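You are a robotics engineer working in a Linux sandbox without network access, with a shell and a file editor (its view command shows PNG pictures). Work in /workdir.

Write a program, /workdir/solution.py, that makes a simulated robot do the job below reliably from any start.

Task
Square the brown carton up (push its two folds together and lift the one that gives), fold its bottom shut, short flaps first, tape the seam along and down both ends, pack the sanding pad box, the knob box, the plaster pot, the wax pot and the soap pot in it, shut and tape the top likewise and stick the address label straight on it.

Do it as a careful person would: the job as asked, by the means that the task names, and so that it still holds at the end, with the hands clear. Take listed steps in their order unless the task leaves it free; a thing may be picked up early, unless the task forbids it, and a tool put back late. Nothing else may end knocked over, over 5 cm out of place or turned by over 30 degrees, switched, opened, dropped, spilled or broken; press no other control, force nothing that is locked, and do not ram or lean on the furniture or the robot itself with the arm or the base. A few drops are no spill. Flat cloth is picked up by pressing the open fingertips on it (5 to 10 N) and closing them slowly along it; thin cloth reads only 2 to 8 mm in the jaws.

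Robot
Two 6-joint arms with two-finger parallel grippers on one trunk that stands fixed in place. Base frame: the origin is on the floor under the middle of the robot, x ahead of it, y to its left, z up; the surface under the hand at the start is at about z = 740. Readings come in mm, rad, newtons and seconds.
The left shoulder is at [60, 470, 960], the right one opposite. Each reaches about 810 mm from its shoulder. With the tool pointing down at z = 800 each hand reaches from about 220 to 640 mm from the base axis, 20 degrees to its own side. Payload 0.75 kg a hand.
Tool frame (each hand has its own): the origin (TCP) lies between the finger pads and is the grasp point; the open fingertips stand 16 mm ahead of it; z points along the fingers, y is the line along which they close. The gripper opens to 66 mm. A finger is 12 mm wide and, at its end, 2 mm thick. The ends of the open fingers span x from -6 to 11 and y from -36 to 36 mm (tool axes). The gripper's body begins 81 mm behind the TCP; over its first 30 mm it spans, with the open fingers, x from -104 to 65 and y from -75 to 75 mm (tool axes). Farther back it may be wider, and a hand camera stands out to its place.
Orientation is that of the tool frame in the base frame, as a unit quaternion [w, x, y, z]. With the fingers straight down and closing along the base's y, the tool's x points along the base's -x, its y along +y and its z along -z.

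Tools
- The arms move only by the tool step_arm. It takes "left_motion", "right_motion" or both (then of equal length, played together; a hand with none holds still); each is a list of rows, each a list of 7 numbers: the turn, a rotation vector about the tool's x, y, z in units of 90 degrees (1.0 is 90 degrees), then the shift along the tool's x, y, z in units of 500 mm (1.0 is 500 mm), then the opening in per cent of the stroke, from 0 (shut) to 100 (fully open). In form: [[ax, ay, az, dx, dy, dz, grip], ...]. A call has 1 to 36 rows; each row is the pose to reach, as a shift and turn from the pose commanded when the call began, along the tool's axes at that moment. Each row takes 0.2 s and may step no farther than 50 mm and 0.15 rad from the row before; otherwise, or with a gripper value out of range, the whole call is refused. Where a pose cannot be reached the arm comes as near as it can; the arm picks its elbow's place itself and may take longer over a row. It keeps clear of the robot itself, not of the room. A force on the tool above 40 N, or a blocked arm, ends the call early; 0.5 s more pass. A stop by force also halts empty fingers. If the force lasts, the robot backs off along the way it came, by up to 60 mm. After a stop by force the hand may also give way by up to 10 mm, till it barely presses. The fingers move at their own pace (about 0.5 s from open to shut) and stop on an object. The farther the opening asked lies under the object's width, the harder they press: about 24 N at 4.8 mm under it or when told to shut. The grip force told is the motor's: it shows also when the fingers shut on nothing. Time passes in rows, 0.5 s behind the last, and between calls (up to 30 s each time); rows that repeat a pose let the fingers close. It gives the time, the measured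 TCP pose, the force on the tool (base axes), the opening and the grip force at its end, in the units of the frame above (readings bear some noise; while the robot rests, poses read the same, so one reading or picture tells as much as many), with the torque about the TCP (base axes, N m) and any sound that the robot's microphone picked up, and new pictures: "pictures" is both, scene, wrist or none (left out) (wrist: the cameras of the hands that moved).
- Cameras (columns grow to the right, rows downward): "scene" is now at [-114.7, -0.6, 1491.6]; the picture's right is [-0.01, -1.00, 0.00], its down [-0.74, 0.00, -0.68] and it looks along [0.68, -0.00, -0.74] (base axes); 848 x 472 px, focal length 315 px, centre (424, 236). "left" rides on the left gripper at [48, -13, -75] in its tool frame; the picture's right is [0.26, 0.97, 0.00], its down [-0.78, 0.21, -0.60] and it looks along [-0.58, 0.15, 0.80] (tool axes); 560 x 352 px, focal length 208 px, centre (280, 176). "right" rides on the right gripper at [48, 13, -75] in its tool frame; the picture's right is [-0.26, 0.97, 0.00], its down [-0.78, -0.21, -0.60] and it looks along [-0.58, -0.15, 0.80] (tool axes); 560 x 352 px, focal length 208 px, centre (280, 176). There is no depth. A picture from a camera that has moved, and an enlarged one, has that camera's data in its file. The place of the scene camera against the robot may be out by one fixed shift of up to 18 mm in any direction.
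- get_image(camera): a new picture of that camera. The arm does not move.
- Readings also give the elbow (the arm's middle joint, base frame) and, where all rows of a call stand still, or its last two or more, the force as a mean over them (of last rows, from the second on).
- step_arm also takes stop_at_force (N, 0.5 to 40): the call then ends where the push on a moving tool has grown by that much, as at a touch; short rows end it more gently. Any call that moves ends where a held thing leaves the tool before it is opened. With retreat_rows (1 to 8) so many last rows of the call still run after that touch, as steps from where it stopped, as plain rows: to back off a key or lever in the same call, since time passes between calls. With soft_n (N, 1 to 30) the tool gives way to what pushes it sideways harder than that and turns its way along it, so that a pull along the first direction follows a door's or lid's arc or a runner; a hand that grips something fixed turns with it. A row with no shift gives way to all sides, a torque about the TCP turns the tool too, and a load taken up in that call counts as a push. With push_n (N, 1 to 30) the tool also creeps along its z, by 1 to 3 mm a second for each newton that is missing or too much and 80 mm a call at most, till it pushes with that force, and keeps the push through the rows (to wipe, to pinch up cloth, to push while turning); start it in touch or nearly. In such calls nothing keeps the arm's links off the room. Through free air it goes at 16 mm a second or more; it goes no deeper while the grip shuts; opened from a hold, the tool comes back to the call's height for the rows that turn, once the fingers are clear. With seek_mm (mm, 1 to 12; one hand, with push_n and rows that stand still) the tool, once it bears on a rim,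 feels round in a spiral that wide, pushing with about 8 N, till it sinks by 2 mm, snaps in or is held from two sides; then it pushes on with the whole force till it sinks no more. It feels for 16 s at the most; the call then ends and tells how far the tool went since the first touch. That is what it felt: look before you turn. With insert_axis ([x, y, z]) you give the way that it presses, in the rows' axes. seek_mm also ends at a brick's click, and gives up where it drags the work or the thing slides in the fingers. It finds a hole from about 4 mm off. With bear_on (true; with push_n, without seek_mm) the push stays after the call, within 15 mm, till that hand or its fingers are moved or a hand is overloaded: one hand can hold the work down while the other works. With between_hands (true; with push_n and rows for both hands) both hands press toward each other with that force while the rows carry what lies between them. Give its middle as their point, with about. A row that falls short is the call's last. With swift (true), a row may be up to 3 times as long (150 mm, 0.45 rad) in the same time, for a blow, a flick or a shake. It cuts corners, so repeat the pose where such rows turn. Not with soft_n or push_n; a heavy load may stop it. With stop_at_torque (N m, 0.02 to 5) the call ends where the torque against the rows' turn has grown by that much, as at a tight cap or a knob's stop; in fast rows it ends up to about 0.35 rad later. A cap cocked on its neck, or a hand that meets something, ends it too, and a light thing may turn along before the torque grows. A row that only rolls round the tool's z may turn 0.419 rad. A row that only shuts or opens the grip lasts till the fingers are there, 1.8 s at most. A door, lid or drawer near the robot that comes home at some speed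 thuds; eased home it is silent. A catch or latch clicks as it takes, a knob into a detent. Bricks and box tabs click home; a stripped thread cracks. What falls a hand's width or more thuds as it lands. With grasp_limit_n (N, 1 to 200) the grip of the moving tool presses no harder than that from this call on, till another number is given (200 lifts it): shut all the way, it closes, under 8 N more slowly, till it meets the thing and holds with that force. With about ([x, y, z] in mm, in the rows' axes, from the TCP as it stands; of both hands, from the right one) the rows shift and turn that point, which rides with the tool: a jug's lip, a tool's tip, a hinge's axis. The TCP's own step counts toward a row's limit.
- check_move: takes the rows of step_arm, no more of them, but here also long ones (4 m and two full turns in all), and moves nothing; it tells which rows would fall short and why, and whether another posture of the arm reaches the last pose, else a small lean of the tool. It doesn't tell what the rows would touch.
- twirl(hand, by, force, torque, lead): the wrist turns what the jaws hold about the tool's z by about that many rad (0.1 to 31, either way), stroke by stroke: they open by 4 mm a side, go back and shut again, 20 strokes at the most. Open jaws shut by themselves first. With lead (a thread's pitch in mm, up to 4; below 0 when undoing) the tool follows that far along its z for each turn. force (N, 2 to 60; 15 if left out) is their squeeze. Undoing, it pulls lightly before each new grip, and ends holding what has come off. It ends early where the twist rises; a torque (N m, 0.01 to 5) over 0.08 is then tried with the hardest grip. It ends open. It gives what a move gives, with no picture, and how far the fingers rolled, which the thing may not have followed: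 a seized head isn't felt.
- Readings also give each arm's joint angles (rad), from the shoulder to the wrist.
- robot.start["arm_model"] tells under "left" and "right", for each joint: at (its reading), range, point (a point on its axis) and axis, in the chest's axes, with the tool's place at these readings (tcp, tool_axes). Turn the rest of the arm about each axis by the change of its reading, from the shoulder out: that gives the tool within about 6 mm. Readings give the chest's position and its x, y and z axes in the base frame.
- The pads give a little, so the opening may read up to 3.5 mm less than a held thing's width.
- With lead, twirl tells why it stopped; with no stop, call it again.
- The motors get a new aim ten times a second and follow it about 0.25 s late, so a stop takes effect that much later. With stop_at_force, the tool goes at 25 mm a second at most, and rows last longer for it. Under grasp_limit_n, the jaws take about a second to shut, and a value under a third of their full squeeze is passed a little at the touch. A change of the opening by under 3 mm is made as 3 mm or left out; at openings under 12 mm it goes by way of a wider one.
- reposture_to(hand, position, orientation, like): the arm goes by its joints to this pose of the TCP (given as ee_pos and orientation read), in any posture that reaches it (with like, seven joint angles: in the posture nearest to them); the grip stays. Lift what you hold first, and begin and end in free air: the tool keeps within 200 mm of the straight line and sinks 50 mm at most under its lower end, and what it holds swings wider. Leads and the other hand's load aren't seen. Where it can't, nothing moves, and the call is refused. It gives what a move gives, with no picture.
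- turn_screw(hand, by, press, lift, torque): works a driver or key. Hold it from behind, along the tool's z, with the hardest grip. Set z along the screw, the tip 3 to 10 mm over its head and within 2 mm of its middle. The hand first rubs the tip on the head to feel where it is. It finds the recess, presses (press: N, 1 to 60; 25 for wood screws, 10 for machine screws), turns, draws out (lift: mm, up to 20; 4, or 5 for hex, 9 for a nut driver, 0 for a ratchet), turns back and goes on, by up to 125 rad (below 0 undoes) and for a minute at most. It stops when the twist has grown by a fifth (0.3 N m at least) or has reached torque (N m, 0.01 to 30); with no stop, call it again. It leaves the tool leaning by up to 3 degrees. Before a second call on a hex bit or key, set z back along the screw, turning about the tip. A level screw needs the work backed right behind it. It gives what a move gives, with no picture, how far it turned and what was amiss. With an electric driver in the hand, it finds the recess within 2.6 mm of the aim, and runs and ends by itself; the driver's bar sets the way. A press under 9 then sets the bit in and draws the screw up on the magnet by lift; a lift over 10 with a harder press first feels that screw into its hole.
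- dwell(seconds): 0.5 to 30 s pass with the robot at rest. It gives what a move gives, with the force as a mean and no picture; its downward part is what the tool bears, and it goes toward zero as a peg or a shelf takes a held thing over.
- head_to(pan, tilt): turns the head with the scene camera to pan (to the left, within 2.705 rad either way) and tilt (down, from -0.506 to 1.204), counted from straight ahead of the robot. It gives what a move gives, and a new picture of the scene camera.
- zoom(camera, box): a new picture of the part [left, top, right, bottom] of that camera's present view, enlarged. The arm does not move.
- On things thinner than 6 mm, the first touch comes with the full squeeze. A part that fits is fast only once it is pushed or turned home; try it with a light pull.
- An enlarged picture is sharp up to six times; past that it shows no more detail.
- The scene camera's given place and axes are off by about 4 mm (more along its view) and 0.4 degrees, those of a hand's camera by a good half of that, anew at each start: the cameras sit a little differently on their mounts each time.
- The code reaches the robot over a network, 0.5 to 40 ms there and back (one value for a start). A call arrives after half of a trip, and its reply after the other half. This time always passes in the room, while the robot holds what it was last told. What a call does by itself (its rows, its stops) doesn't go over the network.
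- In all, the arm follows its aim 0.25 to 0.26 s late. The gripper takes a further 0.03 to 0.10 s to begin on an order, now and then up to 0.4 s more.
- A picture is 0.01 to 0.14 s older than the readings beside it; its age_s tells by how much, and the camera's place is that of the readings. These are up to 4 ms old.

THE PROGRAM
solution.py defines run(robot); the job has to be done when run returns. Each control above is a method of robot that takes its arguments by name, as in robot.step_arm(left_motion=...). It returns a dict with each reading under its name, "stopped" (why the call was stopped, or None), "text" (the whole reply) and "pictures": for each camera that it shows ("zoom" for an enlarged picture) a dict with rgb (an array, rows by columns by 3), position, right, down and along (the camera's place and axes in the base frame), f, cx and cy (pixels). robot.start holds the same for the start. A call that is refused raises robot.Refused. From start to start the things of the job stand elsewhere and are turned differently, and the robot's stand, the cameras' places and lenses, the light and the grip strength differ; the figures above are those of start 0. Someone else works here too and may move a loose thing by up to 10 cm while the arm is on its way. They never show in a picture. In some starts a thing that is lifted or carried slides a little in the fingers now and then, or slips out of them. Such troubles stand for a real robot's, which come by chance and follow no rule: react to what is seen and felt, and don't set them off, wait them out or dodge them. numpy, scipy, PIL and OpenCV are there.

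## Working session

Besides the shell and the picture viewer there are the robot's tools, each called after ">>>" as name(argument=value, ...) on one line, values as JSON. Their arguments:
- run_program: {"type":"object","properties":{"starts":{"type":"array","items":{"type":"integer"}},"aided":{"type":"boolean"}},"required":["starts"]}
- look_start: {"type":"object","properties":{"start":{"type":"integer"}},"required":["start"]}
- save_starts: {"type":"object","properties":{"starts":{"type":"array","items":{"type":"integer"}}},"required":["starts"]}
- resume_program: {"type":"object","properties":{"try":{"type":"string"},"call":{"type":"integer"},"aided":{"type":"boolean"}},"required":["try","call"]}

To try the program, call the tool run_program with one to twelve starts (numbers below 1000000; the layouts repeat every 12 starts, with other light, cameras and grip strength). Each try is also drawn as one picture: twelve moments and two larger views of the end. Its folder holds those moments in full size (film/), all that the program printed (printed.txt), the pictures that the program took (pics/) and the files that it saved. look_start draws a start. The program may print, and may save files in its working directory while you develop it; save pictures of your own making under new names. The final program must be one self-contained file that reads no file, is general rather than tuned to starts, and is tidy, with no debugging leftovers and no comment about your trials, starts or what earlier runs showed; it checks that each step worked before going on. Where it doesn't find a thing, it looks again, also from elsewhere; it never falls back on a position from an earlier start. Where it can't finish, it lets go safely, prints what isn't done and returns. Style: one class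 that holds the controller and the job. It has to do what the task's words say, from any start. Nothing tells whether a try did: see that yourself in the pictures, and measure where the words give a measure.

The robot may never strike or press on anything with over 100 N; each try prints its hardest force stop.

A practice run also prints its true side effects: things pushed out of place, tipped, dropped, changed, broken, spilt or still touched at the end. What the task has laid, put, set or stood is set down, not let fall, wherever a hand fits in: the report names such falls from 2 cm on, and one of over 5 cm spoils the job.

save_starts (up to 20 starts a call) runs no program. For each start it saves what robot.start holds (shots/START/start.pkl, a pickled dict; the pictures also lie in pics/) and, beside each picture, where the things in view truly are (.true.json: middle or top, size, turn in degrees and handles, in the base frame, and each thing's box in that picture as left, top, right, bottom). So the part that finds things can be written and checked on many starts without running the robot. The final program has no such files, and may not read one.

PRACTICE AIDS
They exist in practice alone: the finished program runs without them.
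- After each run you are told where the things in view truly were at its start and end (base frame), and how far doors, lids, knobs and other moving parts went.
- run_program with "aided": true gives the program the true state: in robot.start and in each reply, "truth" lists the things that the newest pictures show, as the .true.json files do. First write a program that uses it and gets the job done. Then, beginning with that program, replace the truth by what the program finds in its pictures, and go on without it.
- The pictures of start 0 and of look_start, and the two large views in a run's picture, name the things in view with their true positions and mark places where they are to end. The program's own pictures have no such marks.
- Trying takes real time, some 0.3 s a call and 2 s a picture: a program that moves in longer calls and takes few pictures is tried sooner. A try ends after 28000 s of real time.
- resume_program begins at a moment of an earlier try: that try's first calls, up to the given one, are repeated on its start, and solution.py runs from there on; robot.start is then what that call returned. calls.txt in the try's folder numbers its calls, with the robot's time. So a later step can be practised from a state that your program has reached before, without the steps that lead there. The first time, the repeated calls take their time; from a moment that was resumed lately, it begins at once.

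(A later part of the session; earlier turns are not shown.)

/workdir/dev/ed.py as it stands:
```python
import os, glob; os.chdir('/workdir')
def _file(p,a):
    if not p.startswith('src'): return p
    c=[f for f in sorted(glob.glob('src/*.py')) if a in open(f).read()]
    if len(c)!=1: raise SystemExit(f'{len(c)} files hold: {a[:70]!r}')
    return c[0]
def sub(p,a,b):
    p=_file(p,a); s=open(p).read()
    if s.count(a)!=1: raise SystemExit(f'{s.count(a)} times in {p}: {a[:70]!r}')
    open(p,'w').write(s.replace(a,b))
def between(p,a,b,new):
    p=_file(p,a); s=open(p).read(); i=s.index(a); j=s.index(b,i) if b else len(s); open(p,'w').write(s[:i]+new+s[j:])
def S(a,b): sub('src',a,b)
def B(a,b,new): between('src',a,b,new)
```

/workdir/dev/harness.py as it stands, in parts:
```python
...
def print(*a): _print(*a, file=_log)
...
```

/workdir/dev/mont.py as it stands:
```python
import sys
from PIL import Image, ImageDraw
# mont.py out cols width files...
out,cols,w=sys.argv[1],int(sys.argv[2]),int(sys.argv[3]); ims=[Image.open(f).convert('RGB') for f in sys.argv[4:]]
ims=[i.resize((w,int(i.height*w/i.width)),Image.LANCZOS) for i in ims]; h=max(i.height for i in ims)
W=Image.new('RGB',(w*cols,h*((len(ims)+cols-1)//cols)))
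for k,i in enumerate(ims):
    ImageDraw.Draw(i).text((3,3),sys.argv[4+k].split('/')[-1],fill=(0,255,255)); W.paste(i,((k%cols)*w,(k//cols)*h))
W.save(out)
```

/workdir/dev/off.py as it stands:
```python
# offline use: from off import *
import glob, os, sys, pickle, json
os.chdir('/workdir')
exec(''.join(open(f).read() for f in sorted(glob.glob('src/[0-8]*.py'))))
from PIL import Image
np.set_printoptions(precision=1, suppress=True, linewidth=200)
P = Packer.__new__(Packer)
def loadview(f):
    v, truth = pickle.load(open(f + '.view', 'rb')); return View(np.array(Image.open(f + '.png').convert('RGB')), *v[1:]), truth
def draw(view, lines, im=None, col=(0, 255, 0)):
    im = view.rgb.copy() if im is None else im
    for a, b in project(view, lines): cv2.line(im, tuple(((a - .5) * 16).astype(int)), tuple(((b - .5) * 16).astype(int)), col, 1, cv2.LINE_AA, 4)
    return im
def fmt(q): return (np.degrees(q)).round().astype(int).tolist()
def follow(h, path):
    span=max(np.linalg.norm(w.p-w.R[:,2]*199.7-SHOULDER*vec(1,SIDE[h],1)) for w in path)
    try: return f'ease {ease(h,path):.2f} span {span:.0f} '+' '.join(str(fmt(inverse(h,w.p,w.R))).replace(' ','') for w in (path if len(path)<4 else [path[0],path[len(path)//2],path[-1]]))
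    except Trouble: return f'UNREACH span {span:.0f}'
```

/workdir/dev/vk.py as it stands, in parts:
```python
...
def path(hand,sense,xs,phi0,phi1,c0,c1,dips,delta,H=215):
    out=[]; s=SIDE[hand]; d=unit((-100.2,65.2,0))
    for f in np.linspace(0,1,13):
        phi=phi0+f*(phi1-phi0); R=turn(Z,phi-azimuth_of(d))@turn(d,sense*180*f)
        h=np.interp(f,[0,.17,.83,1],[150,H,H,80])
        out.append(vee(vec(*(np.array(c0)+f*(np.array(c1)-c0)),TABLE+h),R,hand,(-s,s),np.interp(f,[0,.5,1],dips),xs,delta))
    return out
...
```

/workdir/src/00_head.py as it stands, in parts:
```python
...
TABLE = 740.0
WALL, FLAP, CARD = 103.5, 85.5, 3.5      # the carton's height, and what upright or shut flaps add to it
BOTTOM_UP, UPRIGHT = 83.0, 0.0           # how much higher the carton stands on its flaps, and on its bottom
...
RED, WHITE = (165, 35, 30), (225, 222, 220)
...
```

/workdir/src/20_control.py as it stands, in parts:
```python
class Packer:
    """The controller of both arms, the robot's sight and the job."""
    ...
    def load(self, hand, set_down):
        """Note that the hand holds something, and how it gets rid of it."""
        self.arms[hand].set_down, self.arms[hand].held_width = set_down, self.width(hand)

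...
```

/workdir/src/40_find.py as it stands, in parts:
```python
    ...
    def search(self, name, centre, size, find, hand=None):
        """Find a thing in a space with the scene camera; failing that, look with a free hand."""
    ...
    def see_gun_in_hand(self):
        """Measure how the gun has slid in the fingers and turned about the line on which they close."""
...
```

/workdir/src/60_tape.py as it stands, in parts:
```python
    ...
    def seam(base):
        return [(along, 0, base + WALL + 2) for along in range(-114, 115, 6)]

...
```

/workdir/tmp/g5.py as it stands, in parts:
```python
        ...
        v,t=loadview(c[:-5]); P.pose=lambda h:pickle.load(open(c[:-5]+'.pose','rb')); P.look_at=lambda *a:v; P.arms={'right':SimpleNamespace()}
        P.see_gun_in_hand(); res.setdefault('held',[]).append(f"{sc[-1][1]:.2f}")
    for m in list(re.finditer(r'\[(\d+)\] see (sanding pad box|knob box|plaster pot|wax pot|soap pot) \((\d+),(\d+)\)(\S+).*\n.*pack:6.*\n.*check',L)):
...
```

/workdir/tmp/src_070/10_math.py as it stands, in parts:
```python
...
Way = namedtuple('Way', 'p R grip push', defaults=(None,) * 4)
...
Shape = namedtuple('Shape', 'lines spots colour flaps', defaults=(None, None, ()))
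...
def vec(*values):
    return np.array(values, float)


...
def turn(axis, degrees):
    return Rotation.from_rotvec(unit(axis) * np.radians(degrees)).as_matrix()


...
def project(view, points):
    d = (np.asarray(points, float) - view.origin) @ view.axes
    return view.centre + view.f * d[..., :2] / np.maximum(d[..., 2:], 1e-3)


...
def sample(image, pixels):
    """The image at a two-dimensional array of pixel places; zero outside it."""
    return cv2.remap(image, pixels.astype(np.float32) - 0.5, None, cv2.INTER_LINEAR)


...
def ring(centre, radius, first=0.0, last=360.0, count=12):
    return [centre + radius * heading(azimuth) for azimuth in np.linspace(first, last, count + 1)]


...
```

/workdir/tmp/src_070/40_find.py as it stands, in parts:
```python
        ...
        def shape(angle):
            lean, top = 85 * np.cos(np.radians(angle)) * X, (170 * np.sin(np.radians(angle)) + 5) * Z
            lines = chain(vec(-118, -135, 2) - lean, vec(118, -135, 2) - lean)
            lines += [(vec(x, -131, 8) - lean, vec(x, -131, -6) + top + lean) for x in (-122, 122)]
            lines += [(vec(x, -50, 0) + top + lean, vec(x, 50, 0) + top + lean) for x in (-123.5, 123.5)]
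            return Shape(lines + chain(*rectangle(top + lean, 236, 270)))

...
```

```bash
cd /workdir; sed -i 's/        P.see_gun_in_hand(); res/        with suppress(Trouble): P.see_gun_in_hand()\n        res/' tmp/g5.py; python tmp/g5.py; grep -h "held" runs/071_start*/log.txt | head -40
```

```text
gun 0.55/4 0.55/3 0.58/1 0.59/0 0.65/8 0.65/8 0.62/5 0.63/5 0.52/6 0.52/6 0.48/2 0.48/2 0.55/3 0.56/3 0.48/3 0.48/3 0.63/3 0.64/3 0.44/3 0.45/2 0.65/2 0.66/1 0.62/7 0.63/7
label 0.82/3 0.81/1 0.70/4 0.82/3 0.79/3 0.69/4 0.69/4 0.77/4 0.68/4 0.80/4 0.79/4
label check 0.72 0.79 0.59 0.57 0.01 0.49 0.01 0.53 0.01 0.51 0.01 0.65 0.50 0.01 0.69 0.01 0.73 0.01
sanding pad box 0.49/0.52     0.38/0.64 0.42/0.59 0.35/0.66  0.13/0.11    0.66/0.12 
knob box    0.55/0.25 0.09/0.64 0.05/0.48  0.05/0.46  
plaster pot     0.29/0.55 0.19/0.54  0.18/0.65  0.50/0.69
wax pot        0.59/0.51 0.62/0.67 0.64/0.55 0.62/0.62
soap pot 0.31/0.75 0.50/0.79     0.28/0.78 0.61/0.76 0.10/0.62 0.49/0.81
held 0.17 0.20 0.13 0.15 0.36 0.38 0.31 0.31 0.36 0.39 0.30 0.33
[243] held 47.5 (46,-18,33) 0.33 | true 48.3 (50,-20,33)
[247] held 47.5 (46,-18,33) 0.37 | true 48.4 (50,-20,33)
[616] held 47.5 (45,-18,35) 0.37 | true 48.6 (49,-19,33)
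[620] held 48.3 (45,-18,35) 0.39 | true 48.4 (49,-20,33)
[230] held 47.5 (48,-18,35) 0.29 | true 47.9 (50,-13,33)
[234] held 47.5 (48,-18,35) 0.31 | true 47.6 (50,-13,33)
[356] held 46.7 (47,-18,35) 0.28 | true 47.9 (49,-13,33)
[360] held 47.5 (48,-18,35) 0.29 | true 48.0 (49,-13,32)
[487] held 46.7 (52,-18,41) 0.29 | true 47.4 (54,-13,38)
[491] held 46.7 (52,-18,41) 0.30 | true 47.8 (54,-13,37)
[866] held 46.7 (47,-18,34) 0.34 | true 47.4 (49,-14,32)
[870] held 46.7 (47,-18,35) 0.29 | true 47.3 (50,-13,31)
[994] held 47.5 (47,-18,36) 0.31 | true 47.9 (50,-13,33)
[998] held 46.7 (47,-18,37) 0.30 | true 48.1 (50,-13,33)
[222] held 47.5 (47,-18,37) 0.51 | true 48.0 (46,-14,39)
[226] held 47.5 (46,-18,36) 0.54 | true 48.4 (46,-14,38)
[230] held 47.5 (46,-18,33) 0.48 | true 48.1 (45,-13,36)
[234] held 47.5 (47,-18,34) 0.47 | true 48.4 (46,-13,37)
[356] held 46.7 (48,-18,33) 0.50 | true 47.5 (47,-13,37)
[360] held 46.7 (49,-18,35) 0.48 | true 47.7 (47,-13,37)
[735] held 47.5 (46,-18,33) 0.59 | true 47.8 (46,-13,36)
[739] held 47.5 (46,-18,32) 0.46 | true 47.9 (46,-12,36)
[226] held 48.9 (46,-18,36) 0.48 | true 49.2 (49,-16,35)
[230] held 48.9 (46,-18,35) 0.45 | true 49.3 (49,-16,35)
[598] held 48.3 (47,-18,35) 0.50 | true 49.3 (49,-16,35)
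[602] held 48.3 (48,-18,37) 0.42 | true 48.9 (49,-15,34)
[225] held 47.5 (46,-18,34) 0.41 | true 47.4 (52,-19,29)
[229] held 47.5 (46,-18,34) 0.44 | true 48.3 (52,-18,30)
```

```bash
cd /workdir; cat > tmp/g6.py <<'E'
import sys,re,time; sys.path.insert(0,'dev')
from off import *
old=Packer.fit; sc=[]
for c in sorted(glob.glob('runs/071*/*_held.view'))[::2]:
    v,t=loadview(c[:-5]); P.pose=lambda h:pickle.load(open(c[:-5]+'.pose','rb')); P.look_at=lambda *a:v; P.arms={'right':SimpleNamespace()}; o=''
    for mode in (0,1):
        def fit(view,shape,*a):
            r=old(P,view,Shape(shape.lines) if mode else shape,*a); sc.append(r); sc[-1]+=(np.median(sample(view.rgb,project(view,np.array(shape.spots)@r[0].R.T+r[0].p)[None])[0],0),); return r[0],1
        P.fit=fit; P.see_gun_in_hand(); h=P.held; o+=f"| {np.degrees(np.arctan2(h.R[2, 0], h.R[0, 0])):.1f} {h.p} {sc[-1][1]:.2f} "
    print(c[9:-10],o,sc[-1][2])
E
python tmp/g6.py
```

```text
start24/243 | 47.5 [ 44.8 -18.   31.8] 0.17 | 47.5 [ 45.5 -18.   33.2] 0.77  [172.  51.  50.]
start24/616 | 47.5 [ 45.5 -18.   35.9] 0.18 | 47.5 [ 44.8 -18.   34.5] 0.79  [169.  52.  49.]
start29/230 | 47.5 [ 47.5 -18.   34.5] 0.13 | 47.5 [ 47.5 -18.   34.5] 0.77  [183.  56.  56.]
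start29/356 | 47.5 [ 47.5 -18.   35.2] 0.13 | 47.5 [ 46.8 -18.   33.8] 0.77  [182.  58.  58.]
start29/487 | 46.7 [ 52.4 -18.   41.4] 0.15 | 46.7 [ 51.7 -18.   40.1] 0.76  [182.  55.  54.]
start29/866 | 46.7 [ 46.7 -18.   34.1] 0.17 | 46.7 [ 47.4 -18.   35.1] 0.79  [182.  58.  53.]
start29/994 | 47.5 [ 47.5 -18.   37.2] 0.16 | 46.7 [ 47.4 -18.   37.1] 0.78  [182.  58.  55.]
start30/222 | 47.5 [ 46.8 -18.   37.1] 0.36 | 47.5 [ 46.1 -18.   35.7] 0.76  [209.  56.  46.]
start31/230 | 47.5 [ 46.8 -18.   33.8] 0.31 | 47.5 [ 46.8 -18.   33.8] 0.79  [175.  50.  47.]
start31/356 | 46.7 [ 48. -18.  34.] 0.33 | 46.7 [ 48.  -18.   33.3] 0.79  [177.  51.  48.]
start31/735 | 47.5 [ 46.1 -18.   32.1] 0.43 | 47.5 [ 46.1 -18.   32.4] 0.80  [175.  49.  42.]
start32/226 | 48.9 [ 45.7 -18.   34.6] 0.36 | 48.9 [ 47.1 -18.   36.7] 0.76  [215.  59.  53.]
start32/598 | 48.1 [ 46.9 -18.   35.3] 0.35 | 48.3 [ 47.7 -18.   36.6] 0.80  [213.  62.  52.]
start33/225 | 47.5 [ 45.5 -18.   33.9] 0.30 | 47.5 [ 45.4 -18.   33.7] 0.79  [203.  59.  56.]
```

```bash
cd /workdir; cat > tmp/g7.py <<'E'
import sys,re,time; sys.path.insert(0,'dev')
from off import *
def exc(view,carton,track,add):
    points = np.array(track)[:, None] + np.outer((-48, -40, -10, -5, 5, 10, 40, 48), Y)
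    colours = sample(cv2.blur(view.rgb, (3, 3)), project(view, carton.p + points @ carton.R.T)) + add
    orange = np.log(colours[..., 0] / colours[..., 2])
    return np.median(orange[:, 2:6], 1) - np.median(orange[:, [0, 1, 6, 7]], 1), np.median(colours[:,2:6,0])-add
for f in sorted(glob.glob('runs/071_start*/log.txt')):
    d=os.path.dirname(f); L=open(f).read()
    for m in list(re.finditer(r'\[(\d+)\] see carton \((-?\d+),(-?\d+)\)(\S+) .*\n +tape S (\S+)\n(.{12})',L))[:6]:
        v,t=loadview(f'{d}/{int(m[1]):03}_see'); c=Way(vec(float(m[2]),float(m[3]),TABLE),turn(Z,float(m[4])))
        top=t['brown carton']['centre'][2]>850 or float(m[4])<-90
        e,r=exc(v,c,P.seam(BOTTOM_UP if top else 0),10.); print(d[9:],m[1],m[4],m[5].count('#'),f'{np.percentile(e,25):.2f} {np.median(e):.2f} red {r:.0f}',end=' | ')
    print()
for k in 'LR':
    o=[]
    for c in sorted(glob.glob(f'runs/071*/*_tape{k}.view')):
        v,t=loadview(c[:-5]); b=t.get('brown carton')
        L=open(os.path.dirname(c)+'/log.txt').read(); n=int(os.path.basename(c).split('_')[0])
        m=[m for m in re.finditer(r'\[(\d+)\] see carton \((-?\d+),(-?\d+)\)(\S+) ',L) if int(m[1])<n][-1]; ca=Way(vec(float(m[2]),float(m[3]),TABLE),turn(Z,float(m[4])))
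        top=(83 if n<480 or '29/5' in c else 0)+WALL+2
        e,r=exc(v,ca,[((-123.5 if k=='L' else 123.5),0,top-d) for d in range(8,64,4)],10.); print(k,c[9:-11],(e*10).round().astype(int),r)
E
python tmp/g7.py
```

```text
start24 305 -35.6 39 0.84 0.85 red 134 | start24 311 -35.6 39 0.84 0.85 red 134 | start24 334 -110.8 19 0.08 0.17 red 44 | start24 679 -37.5 39 0.83 0.84 red 135 | 
start29 292 -35.0 39 0.84 0.85 red 134 | start29 419 -35.3 39 0.84 0.85 red 134 | start29 548 -33.5 39 0.84 0.85 red 134 | start29 554 -33.5 39 0.84 0.85 red 133 | start29 576 -111.7 10 0.01 0.08 red 44 | start29 929 -40.1 39 0.83 0.84 red 134 | 
start30 285 -33.8 39 0.82 0.84 red 154 | start30 291 -33.8 39 0.82 0.84 red 154 | start30 313 -110.9 8 0.04 0.08 red 60 | 
start31 294 -35.3 39 0.83 0.84 red 151 | start31 421 -33.4 39 0.83 0.84 red 150 | start31 427 -33.4 39 0.83 0.83 red 149 | start31 449 -110.2 23 0.07 0.20 red 39 | start31 798 -39.0 39 0.81 0.82 red 152 | 
start32 289 -36.9 39 0.82 0.84 red 165 | start32 295 -36.9 39 0.83 0.84 red 164 | start32 317 -111.3 11 0.08 0.12 red 60 | start32 664 -38.1 39 0.82 0.84 red 166 | 
start33 287 -36.0 39 0.84 0.85 red 148 | start33 293 -34.4 39 0.85 0.86 red 149 | start33 315 -110.5 26 0.08 0.30 red 39 | start33 324 -110.5 26 0.08 0.25 red 44 | start33 334 -110.5 26 0.09 0.25 red 44 | start33 344 -110.5 26 0.04 0.26 red 44 | 
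L start24/310 [9 8 8 8 8 8 8 8 8 8 8 7 1 0] 115.0
L start24/684 [8 8 8 8 8 8 8 8 8 7 7 8 7 8] 117.0
L start29/1063 [8 8 8 8 8 8 8 2 2 7 8 8 8 8] 107.0
L start29/297 [9 9 9 9 9 8 7 1 0 0 0 0 0 0] 108.0
L start29/424 [9 9 9 9 9 9 7 0 0 0 0 0 0 0] 104.0
L start29/553 [9 9 9 8 9 8 8 8 2 0 0 0 0 0] 104.0
L start29/934 [9 9 8 9 9 8 7 1 0 0 0 0 0 5] 99.5
L start30/290 [9 9 9 8 8 8 8 8 8 8 8 8 8 4] 115.0
L start31/299 [8 8 8 8 8 8 4 0 0 0 0 0 0 0] 115.0
L start31/426 [8 8 8 8 8 8 8 7 1 0 0 0 0 0] 116.0
L start31/803 [8 8 8 8 7 8 7 7 7 7 7 7 7 7] 118.0
L start32/294 [8 8 8 8 8 8 8 8 8 8 7 6 0 0] 148.5
L start32/669 [8 8 8 8 8 8 8 8 8 7 8 8 7 7] 143.0
L start33/292 [8 9 8 8 8 9 8 8 8 9 9 4 0 0] 117.0
R start24/310 [ 8  8  7  8  7  7  8  7  8  8  8  8 10 10] 132.0
R start24/684 [ 9  8  8  8  8  8  8  8  8  9  9  9 11 11] 133.0
R start29/1063 [ 9  8  9  8  8  8  9  8  8  9  9  9 12 12] 112.0
R start29/553 [ 7  7  7  7  7  7  7  8  8  7  8 11 11  8] 132.0
R start30/290 [ 8  8  8  8  8  8  8  8  8  8  8  8 11  5] 147.0
R start31/426 [7 7 7 7 7 7 7 8 8 8 8 8 8 4] 151.0
R start31/803 [ 8  8  8  8  8  8  8  8  8  8  8  8 10 11] 146.0
R start32/294 [ 8  7  7  7  7  7  8  8  8  8  8 12 11 12] 132.0
R start32/669 [ 9  8  8  8  8  8  8  8  8  9  9 12 12 11] 133.0
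R start33/292 [ 8  7  8  7  7  7  8  8  7  8  8 11 11 11] 144.0
```

```bash
cd /workdir; cat > tmp/e.py <<'E'
import sys; sys.path.insert(0,'dev')
from ed import *
S("(0.35 if good.round else 0.15)","(0.3 if good.round else 0.15)")
S("Shape(lines @ plane.T, ring(0 * Z, 26) @ plane.T, RED), guess, 55, 32, 0.25)","Shape(lines @ plane.T), guess, 55, 32, 0.45)")
S("np.eye(3)), 160, 40, 0.25)","np.eye(3)), 160, 40, 0.2)")
S("[0, 1, 6, 7]], 1) > 0.15","[0, 1, 6, 7]], 1) > 0.45")
E
python tmp/e.py; for s in 31 24; do grep -E "draw_tape|!!" runs/071_start$s/log.txt | sed -n '12,30p' | sed 's/||.*ROL/ROL/' | cut -c1-150; echo; done
```

```text
[249] draw_tape:39 | r(53,-1,203) e(-2,-2,3)0d F(-2,-9,-2) w22 ROL(49,0,200)
[251] draw_tape:40 | l(-12,68,213) e(-1,3,-0)1d F(-6,5,-1) w0 || (346,-105,876)-35/90 bb90 fb90 lb90 lw89 rb90
[253] draw_tape:42 | l(-11,65,194) e(1,3,5)2d F(-4,5,18) w0 || (344,-107,876)-35/90 bb90 bt-1.6 fb90 lb90 lw89 rb90
   [255] !! heard: rip, rip
[255] draw_tape:43 | r(-31,-1,203) e(-2,-1,2)0d F(-0,-9,-2) w22 ROL(-36,-1,200)
   [257] !! heard: rip, rip
[257] draw_tape:44 | r(-107,0,201) e(-2,-2,2)1d F(1,-11,-2) w22 ROL(-109,1,200)
[259] draw_tape:45 | r(-159,5,185) e(-2,-2,10)2d F(-1,4,-2) w22 ROL(-164,4,181)
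[261] draw_tape:48 | r(-112,7,190) e(14,-4,9)4d F(-4,19,-2) w24 ROL(-136,-1,169)
   [263] !! heard: rip
[263] draw_tape:48 | r(-111,5,171) e(17,-2,12)4d F(-4,18,-3) w24 ROL(-138,-6,147)
[265] draw_tape:48 | r(-111,4,154) e(18,-1,13)4d F(-4,15,-3) w24 ROL(-137,-6,131)
   [267] !! heard: snap
[267] draw_tape:51 | r(-115,-0,148) e(10,-1,12)4d F(-2,9,-4) w24 ROL(-145,-12,133)
[269] draw_tape:52 | r(-206,-10,184) e(-2,-0,3)2d F(-0,-1,-8) w23 ROL(-233,-15,176)
[271] draw_tape:54 | l(-11,90,224) e(-0,1,-5)1d F(-0,-0,-4) w0 | r(-191,-0,241) e(-2,-4,8)2d F(-2,-12,-12) w23 ROL(-217,-5,236)
[273] draw_tape:55 | l(-111,204,291) e(2,1,2)1d F(6,-2,1) w0 || (348,-101,876)-34/90 bb90 fb90 lb90 lw89
[276] draw_tape:57 | r(154,-0,243) e(1,-3,5)1d F(-10,-7,-12) w23 ROL(127,-1,241)
[353] draw_tape:22 | r(171,-3,167) e(2,0,-12)2d F(13,8,0) w22 ROL(164,2,162)

[261] draw_tape:39 | r(54,0,201) e(-1,-2,1)0d F(-2,-6,2) w22 ROL(60,-3,199)
[263] draw_tape:40 | l(-10,68,213) e(1,1,-1)0d F(-7,4,-1) w0 || (345,-119,876)-37/90 bb90 fb90 lb90 lw90 rb90
[265] draw_tape:42 | l(-9,66,194) e(3,2,6)1d F(-2,4,18) w0 || (343,-121,876)-37/90 bb90 bt-0.8 fb90 lb90 lw90 rb90
   [267] !! heard: rip, rip
[267] draw_tape:43 | r(-31,-0,200) e(-2,-1,-1)0d F(-1,-8,2) w22 ROL(-22,-3,200)
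   [269] !! heard: rip, rip
[269] draw_tape:44 | r(-105,-0,197) e(-1,-0,-4)1d F(2,-10,0) w22 ROL(-95,-4,199)
   [271] !! heard: rip
[271] draw_tape:45 | r(-160,7,180) e(-1,2,5)2d F(0,-4,-4) w22 ROL(-157,4,177)
   [273] !! heard: rip
[273] draw_tape:48 | r(-120,7,182) e(10,2,2)3d F(-5,18,-1) w23 ROL(-130,-1,166)
[275] draw_tape:48 | r(-117,3,168) e(12,2,3)4d F(-4,18,-2) w23 ROL(-131,-3,149)
   [277] !! heard: rip
[277] draw_tape:48 | r(-117,1,153) e(13,1,4)4d F(-4,17,-3) w23 ROL(-131,-6,135)
   [279] !! heard: snap
[279] draw_tape:51 | r(-119,-1,149) e(9,1,5)3d F(-2,12,-2) w23 ROL(-138,-7,137)
[281] draw_tape:52 | r(-207,-12,185) e(-2,1,-5)2d F(-0,-2,-8) w22 ROL(-217,-13,180)
[283] draw_tape:54 | l(-10,93,225) e(2,2,-3)1d F(-0,-1,-4) w0 | r(-189,1,235) e(1,-3,2)1d F(-2,-12,-11) w22 ROL(-194,-1,230)
[285] draw_tape:55 | l(-114,202,292) e(2,1,4)1d F(6,-3,0) w0 || (346,-116,876)-36/90 bb90 bt0.9 fb90 lb90 lw90
```

```bash
cd /workdir; python dev/mont.py tmp/m.png 3 600 runs/071_start31/299_tapeL.png runs/071_start29/297_tapeL.png runs/071_start29/934_tapeL.png runs/071_start31/261_draw_48.jpg runs/071_start31/263_draw_48.jpg runs/071_start31/265_draw_48.jpg runs/071_start31/267_draw_51.jpg runs/071_start31/269_draw_52.jpg runs/071_start24/310_tapeL.png 2>&1 | tail -1; ls runs/071_start31/26*
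```

```text
FileNotFoundError: [Errno 2] No such file or directory: 'runs/071_start31/261_draw_48.jpg'
runs/071_start31/260_draw_45.jpg
runs/071_start31/262_draw_48.jpg
runs/071_start31/264_draw_48.jpg
runs/071_start31/266_draw_48.jpg
runs/071_start31/268_draw_51.jpg
```

```bash
cd /workdir; python dev/mont.py tmp/m.png 3 600 runs/071_start31/299_tapeL.png runs/071_start29/297_tapeL.png runs/071_start29/934_tapeL.png runs/071_start31/26[02468]_draw*.jpg runs/071_start24/310_tapeL.png 2>&1 | tail -1
```

```text
(no output)
```

View /workdir/tmp/m.png

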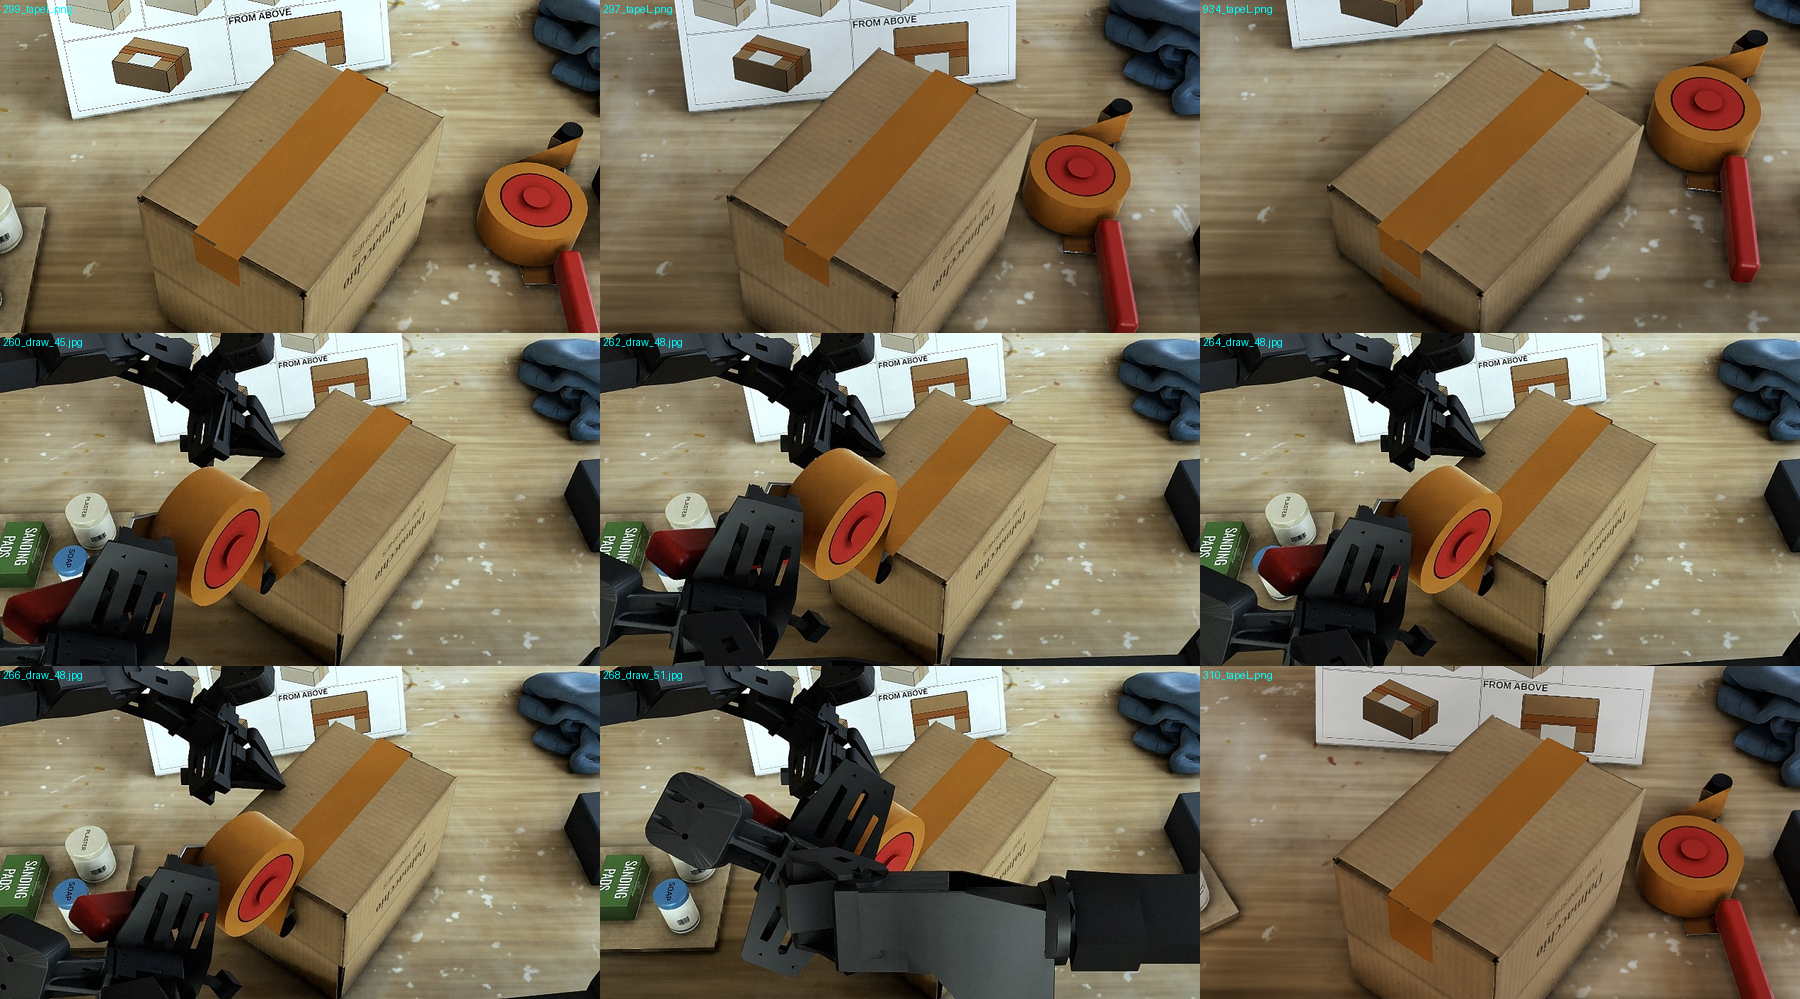

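```bash
cd /workdir; cat > tmp/t1.py <<'E'
import re,glob,numpy as np
for f in sorted(glob.glob('runs/07[01]_start*/log.txt')):
    L=open(f).read()
    for blk in L.split('draw_tape:40' if '071' in f else 'ZZZ')[1:]:
        st=re.findall(r'draw_tape:(48|51) \| r\((\S+?)\) e\((\S+?)\)(\d+)d F\((\S+?)\) w(\d+) ROL\((\S+?)\)',blk.split('tape L')[0]); t=re.search(r'tape L (\S+)',blk)
        o=''
        for s in st:
            a,b=(np.array(eval(s[i])) for i in (1,6)); d=b-a; o+=f' {a[0]},{d[0]},{d[1]},{d[2]} w{s[5]} {s[3]}d |'
        print(f[9:16],t and t[1],o)
E
python tmp/t1.py
```

```text
start24 ##############... 
start24 ################# 
start29 #########........ 
start29 #########........ 
start29 ##########....... 
start29 #########.....###  -114,-34,-19,-13 w23 4d |
start29 #########.#######  -112,-28,-13,-22 w24 4d |
start30 ###############.. 
start31 #########........ 
start31 ##########....... 
start31 ################# 
start32 #############.... 
start32 ################# 
start33 ##############... 
```

```bash
cd /workdir; sed -i 's/w(\\d+) ROL/w(\\d+) .*?ROL/' tmp/t1.py; python tmp/t1.py; cat dev/dry.py
```

```text
start24 ##############...  -120,-10,-8,-16 w23 3d | -117,-14,-6,-19 w23 4d | -117,-14,-7,-18 w23 4d | -119,-19,-6,-12 w23 3d |
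start24 #################  -119,-13,-3,-17 w23 3d | -118,-14,-3,-17 w23 3d | -118,-14,-4,-18 w23 3d | -120,-18,-4,-12 w23 3d |
start29 #########........  -110,-24,-15,-20 w23 4d | -109,-27,-21,-21 w24 4d | -109,-27,-22,-21 w24 4d | -112,-31,-15,-14 w23 5d |
start29 #########........  -112,-24,-13,-20 w23 4d | -110,-27,-20,-22 w23 4d | -110,-27,-21,-22 w23 4d | -114,-31,-19,-13 w23 4d |
start29 ##########.......  -111,-26,-13,-21 w23 4d | -109,-29,-21,-22 w23 4d | -109,-29,-18,-22 w23 4d | -112,-34,-19,-13 w23 4d |
start29 #########.....###  -112,-26,-17,-21 w23 4d | -112,-28,-19,-21 w23 4d | -111,-27,-16,-21 w23 4d | -114,-34,-19,-13 w23 4d |
start29 #########.#######  -112,-28,-13,-22 w24 4d | -111,-27,-15,-21 w24 4d | -111,-29,-16,-21 w24 4d | -117,-33,-16,-12 w24 4d |
start30 ###############..  -114,-21,-1,-22 w23 4d | -114,-20,-3,-22 w23 4d | -114,-21,-3,-22 w23 4d | -114,-25,-3,-15 w23 4d |
start31 #########........  -112,-24,-8,-21 w24 4d | -111,-27,-11,-24 w24 4d | -111,-26,-10,-23 w24 4d | -115,-30,-12,-15 w24 4d |
start31 ##########.......  -113,-25,-13,-21 w24 4d | -111,-27,-16,-22 w24 4d | -112,-28,-19,-23 w24 4d | -115,-32,-15,-14 w24 4d |
start31 #################  -116,-24,-8,-22 w24 4d | -115,-24,-10,-23 w24 4d | -115,-25,-11,-24 w24 3d | -117,-31,-9,-16 w24 4d |
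start32 #############....  -117,-16,-3,-15 w23 4d | -116,-17,-3,-16 w23 4d | -116,-18,-3,-17 w23 5d | -117,-23,-4,-10 w23 4d |
start32 #################  -116,-19,-2,-14 w24 4d | -115,-19,-2,-14 w23 4d | -115,-20,-2,-15 w23 4d | -116,-24,-2,-8 w23 4d |
start33 ##############...  -114,-18,-14,-21 w24 4d | -112,-22,-16,-23 w24 5d | -112,-21,-16,-24 w24 5d | -114,-28,-18,-15 w24 5d |
"""kinematic dry run of the job on the layouts: python dev/dry.py [starts]"""
import os, sys, builtins, traceback
sys.path.insert(0,'/workdir/dev'); import lays
src=''.join(open(f).read() for f in sorted(lays.glob.glob('/workdir/src/[0-8]*.py'))); G={'__name__':'sol'}
exec(compile(src,'solution.py','exec'),G); globals().update({k:v for k,v in G.items() if not k.startswith('__')}); G['DEAD_BAND']=0*DEAD_BAND; G['STIFFNESS']=STIFFNESS*1e3
def hull(h,q,grip):
    p,R=forward(h,q); g=grip*.33; S=[]
    for s in (-1,1):
        for z,r in ((14,3),(0,7),(-20,12),(-45,20)): S.append((vec(2,s*(g+r),z),r))
        for y in (20,55): S.append((vec(0,s*y,-88),21))
    S+=[(vec(55,-13*SIDE[h],-78),13),(vec(35,-8*SIDE[h],-95),10),(vec(-82,0,-110),32),(vec(-40,0,-125),22),(vec(0,0,-130),28),(vec(0,0,-165),32),(vec(0,0,-200),36)]
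    held=F.b.held
    if h=='right' and F.b.arms[h].weight:
        S+=[(held.p+held.R@vec(38+28*np.cos(a),9.5+28*np.sin(a),0),27) for a in np.arange(6)*1.047]+[(held.p+held.R@vec(141.5,-50.5,c),12) for c in (-16,0,16)]+[(held.p+held.R@vec(a,b,0),14) for a,b in ((-140,-18.5),(-110,-18.5),(100,-25))]
    C=[p+R@c for c,r in S]; r=[r for c,r in S]
    W=p-R[:,2]*199.7; E=SHOULDER*vec(1,SIDE[h],1)+about(2,-SIDE[h]*q[0])@about(1,q[1])@UPPER_ARM
    for f in (.15,.3,.45,.6,.8,1): C.append(W+f*(E-W)); r.append(32)
    return np.array(C),np.array(r,float)
class Fake:
    Refused=ZeroDivisionError
    def __init__(s): s.q={h:PARKED.copy() for h in HANDS}; s.g={h:100. for h in HANDS}; s.t=0; s.n=0; s.start=s.reply(); s.flags={}
    def reply(s,stopped=None):
        o=dict(t=round(s.t,1),stopped=stopped,text='heard: rip')
        for h in HANDS:
            p,R=forward(h,s.q[h]); x,y,z,w=Rotation.from_matrix(R).as_quat()
            o.update({h+'_ee_pos':p,h+'_orientation':[w,x,y,z],h+'_joint angles':np.insert(s.q[h],2,0),h+'_grip_width':s.g[h]*.66,h+'_ft_force':[0,0,0]})
        return o
    def dwell(s,seconds): s.t+=seconds; return s.reply()
    def step_arm(s,**k):
        s.n+=1; rows={h:k[h+'_motion'] for h in HANDS if h+'_motion' in k}; P0={h:forward(h,s.q[h]) for h in rows}
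        st=[f for f in traceback.extract_stack() if f.filename=='solution.py']; swinging=any(f.name=='swing_to' for f in st)
        fr=[f for f in st if f.name not in ('call','move','shift','touch','swing_to','enter','park','settle','roll')][-1]; where=f'{s.b.stepname[-6:]} {fr.name}:{fr.lineno}'
        def flag(key,v): s.flags[where,key]=min(s.flags.get((where,key),1e9),v)
        N=len(next(iter(rows.values()))); prev=dict(P0)
        if 'stop_at_force' in k: N=4
        for i in range(N):
            for h in rows:
                r=np.array(rows[h][i]); p,R=P0[h][0]+P0[h][1]@r[3:6]*500,P0[h][1]@from_rotvec(r[:3]*np.pi/2)
                if np.linalg.norm(p-prev[h][0])>50 or np.linalg.norm(rotvec(R.T@prev[h][1]))>.15: flag(h+' ROWSTEP',-np.linalg.norm(p-prev[h][0]))
                prev[h]=p,R; q=inverse(h,p,R)
                if abs(q-s.q[h]).max()>.4: flag(h+' jump',-abs(q-s.q[h]).max())
                s.q[h]=q; s.g[h]=r[6]; m=np.minimum(q-JOINT_MIN,JOINT_MAX-q)
                if m.min()<.06: flag(h+f' limit{m.argmin()+1}',m.min())
            H={h:hull(h,s.q[h],s.g[h]) for h in HANDS}
            d=(np.linalg.norm(H['left'][0][:,None]-H['right'][0][None],axis=2)-H['left'][1][:,None]-H['right'][1][None]).min()
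            if d<15: flag('HANDS',d)
            for h in rows:
                C,r=H[h]; d=(np.linalg.norm(np.maximum(C[:,[0,2]]-(190,833),0),axis=1)-r).min()
                if d<22: flag(h+' deck',d)
                d=(C[:,2]-r)[C[:,0]>240].min(initial=999)-740
                if d<-3: flag(h+' table',d)
                for name,(w,size) in s.b.obstacles().items():
                    if not swinging and (name=='carton' or (name,fr.name) in (('gun','take_gun'),('gun','put_gun_back'),('handle','take_gun'),('handle','put_gun_back'),('feeder','take_label')) or name[:4]==s.b.stepname[9:13]): continue
                    L=(C-vec(*w.p[:2],TABLE+size[2]/2))@w.R; e=np.maximum(abs(L)-vec(*size)/2,0)
                    if name=='gun' or 'pot' in name: e=np.c_[np.maximum(np.hypot(L[:,0],L[:,1])-size[0]/2,0),e[:,2]]
                    d=(np.linalg.norm(e,axis=1)-r).min()
                    if d<(18 if swinging else 6): flag(h+' '+name+' swing'*swinging,d)
        s.t+=N*.2+.5
        return s.reply('touch' if 'stop_at_force' in k else None)
class Mock(Packer):
    def setup(s,L):
        s.L=L; s.goods={g:L.goods[h] for g,h in zip(GOODS,lays.GOODS)}; s.flat=L.flat; s.size=None; s.w=2
    def attempt(s,name,*a):
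        s.stepname=name; ok=Packer.attempt(s,name,*a)
        if name.startswith('pack'): s.goods.pop(a[1])
        return ok
    def obstacles(s):
        o={g.name:(w,(*g.size[:2],g.size[2]+9)) for g,w in s.goods.items()}; L=s.L
        o['feeder']=(Way(L.label.p+25*L.label.R[:,0],L.label.R),(118,120,75)); o['leaflet']=(Way(vec(760,-20,0),np.eye(3)),(170,480,260))
        if not s.gun: o['gun']=(Way(L.gun.p+L.gun.R@ROLL,L.gun.R),(106,106,58)); o['handle']=(Way(L.gun.p+L.gun.R@vec(-88,-18.5,0),L.gun.R),(130,22,43))
        if s.size and s.carton: o['carton']=(s.carton,s.size)
        return o
    def calibrate(s): pass
    def settle(s,*a,**k): pass
    def look_at(s,*a): pass
    look_from=look_at
    def see_flat(s): return s.flat
    def check_carton_unmoved(s): pass
    def resemblance(s,base,state,reach=0): return 0 if s.size==(247,270,177) else .5 if state is OPEN else .6
    def taped_side_up(s): s.tk=getattr(s,'tk',0)+1; s.see_carton(*((BOTTOM_UP,SHUT),(UPRIGHT,OPEN))[s.tk>1]); return s.tk==1
    def see_gun_in_hand(s):
        R=turn(Y,-float(os.environ.get('PIV',47.5)))@np.diag([1.,-1,-1]); s.held=Way(vec(10,0,0)-R@HANDLE,R); s.arms['right'].contact=s.held.p+R@ROLLER
    def slide_flat(s,flat,goal): Packer.slide_flat(s,flat,goal); s.flat=goal; print('   goal',goal.p[:2],round(azimuth_of(goal.R[:,0])),end=' ')
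    def see_sleeve(s): s.size=(247,270,177); return 86
    def carry_round(s,base): s.size=(247,177,base+189); Packer.carry_round(s,base)
    def see_carton(s,base,state,*a): s.size=(247,177,base+WALL+(CARD if state is SHUT else FLAP)); return s.carton
    def tape_seen(s,*a): return np.ones(1,bool)
    def gap_seen(s,*a): return False
    def see_goods(s,goods): return {g:s.goods[g] for g in goods}
    def see_gun(s): s.w=22; return s.L.gun
    def gun_below(s,g): return g
    def point(s,h,c=FINGERTIP): s.k=getattr(s,'k',0)+1; return Packer.point(s,h,c)
    def see_label(s,guess,reach,*a): return s.L.label if reach>100 else guess
    def find_label(s,v,g,r): s.lk=getattr(s,'lk',0)+1; return g if s.lk==1 else None
    def fit_good(s,v,good,g,*a): return g,1
    def plan_packing(s,*a): r=Packer.plan_packing(s,*a); s.w=r[0]; return r
    def width(s,h): return s.w
ALL={}
for st in (list(map(int,sys.argv[1:])) or range(12)):
    F=Fake(); F.b=Mock(F); F.b.setup(lays.layout(st)); print(st,end=' '); F.b.work(); print('t',round(F.t),'calls',F.n)
    for k,v in F.flags.items(): ALL.setdefault(k,[]).append(f'{st}:{v:.2f}' if 'limit' in k[1] or 'jump' in k[1] else f'{st}:{v:.0f}')
for k,v in ALL.items(): print(*k,' '.join(v) if len(v)<7 else f'{len(v)}x {min(v,key=lambda x:float(x.split(":")[1]))}')
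```

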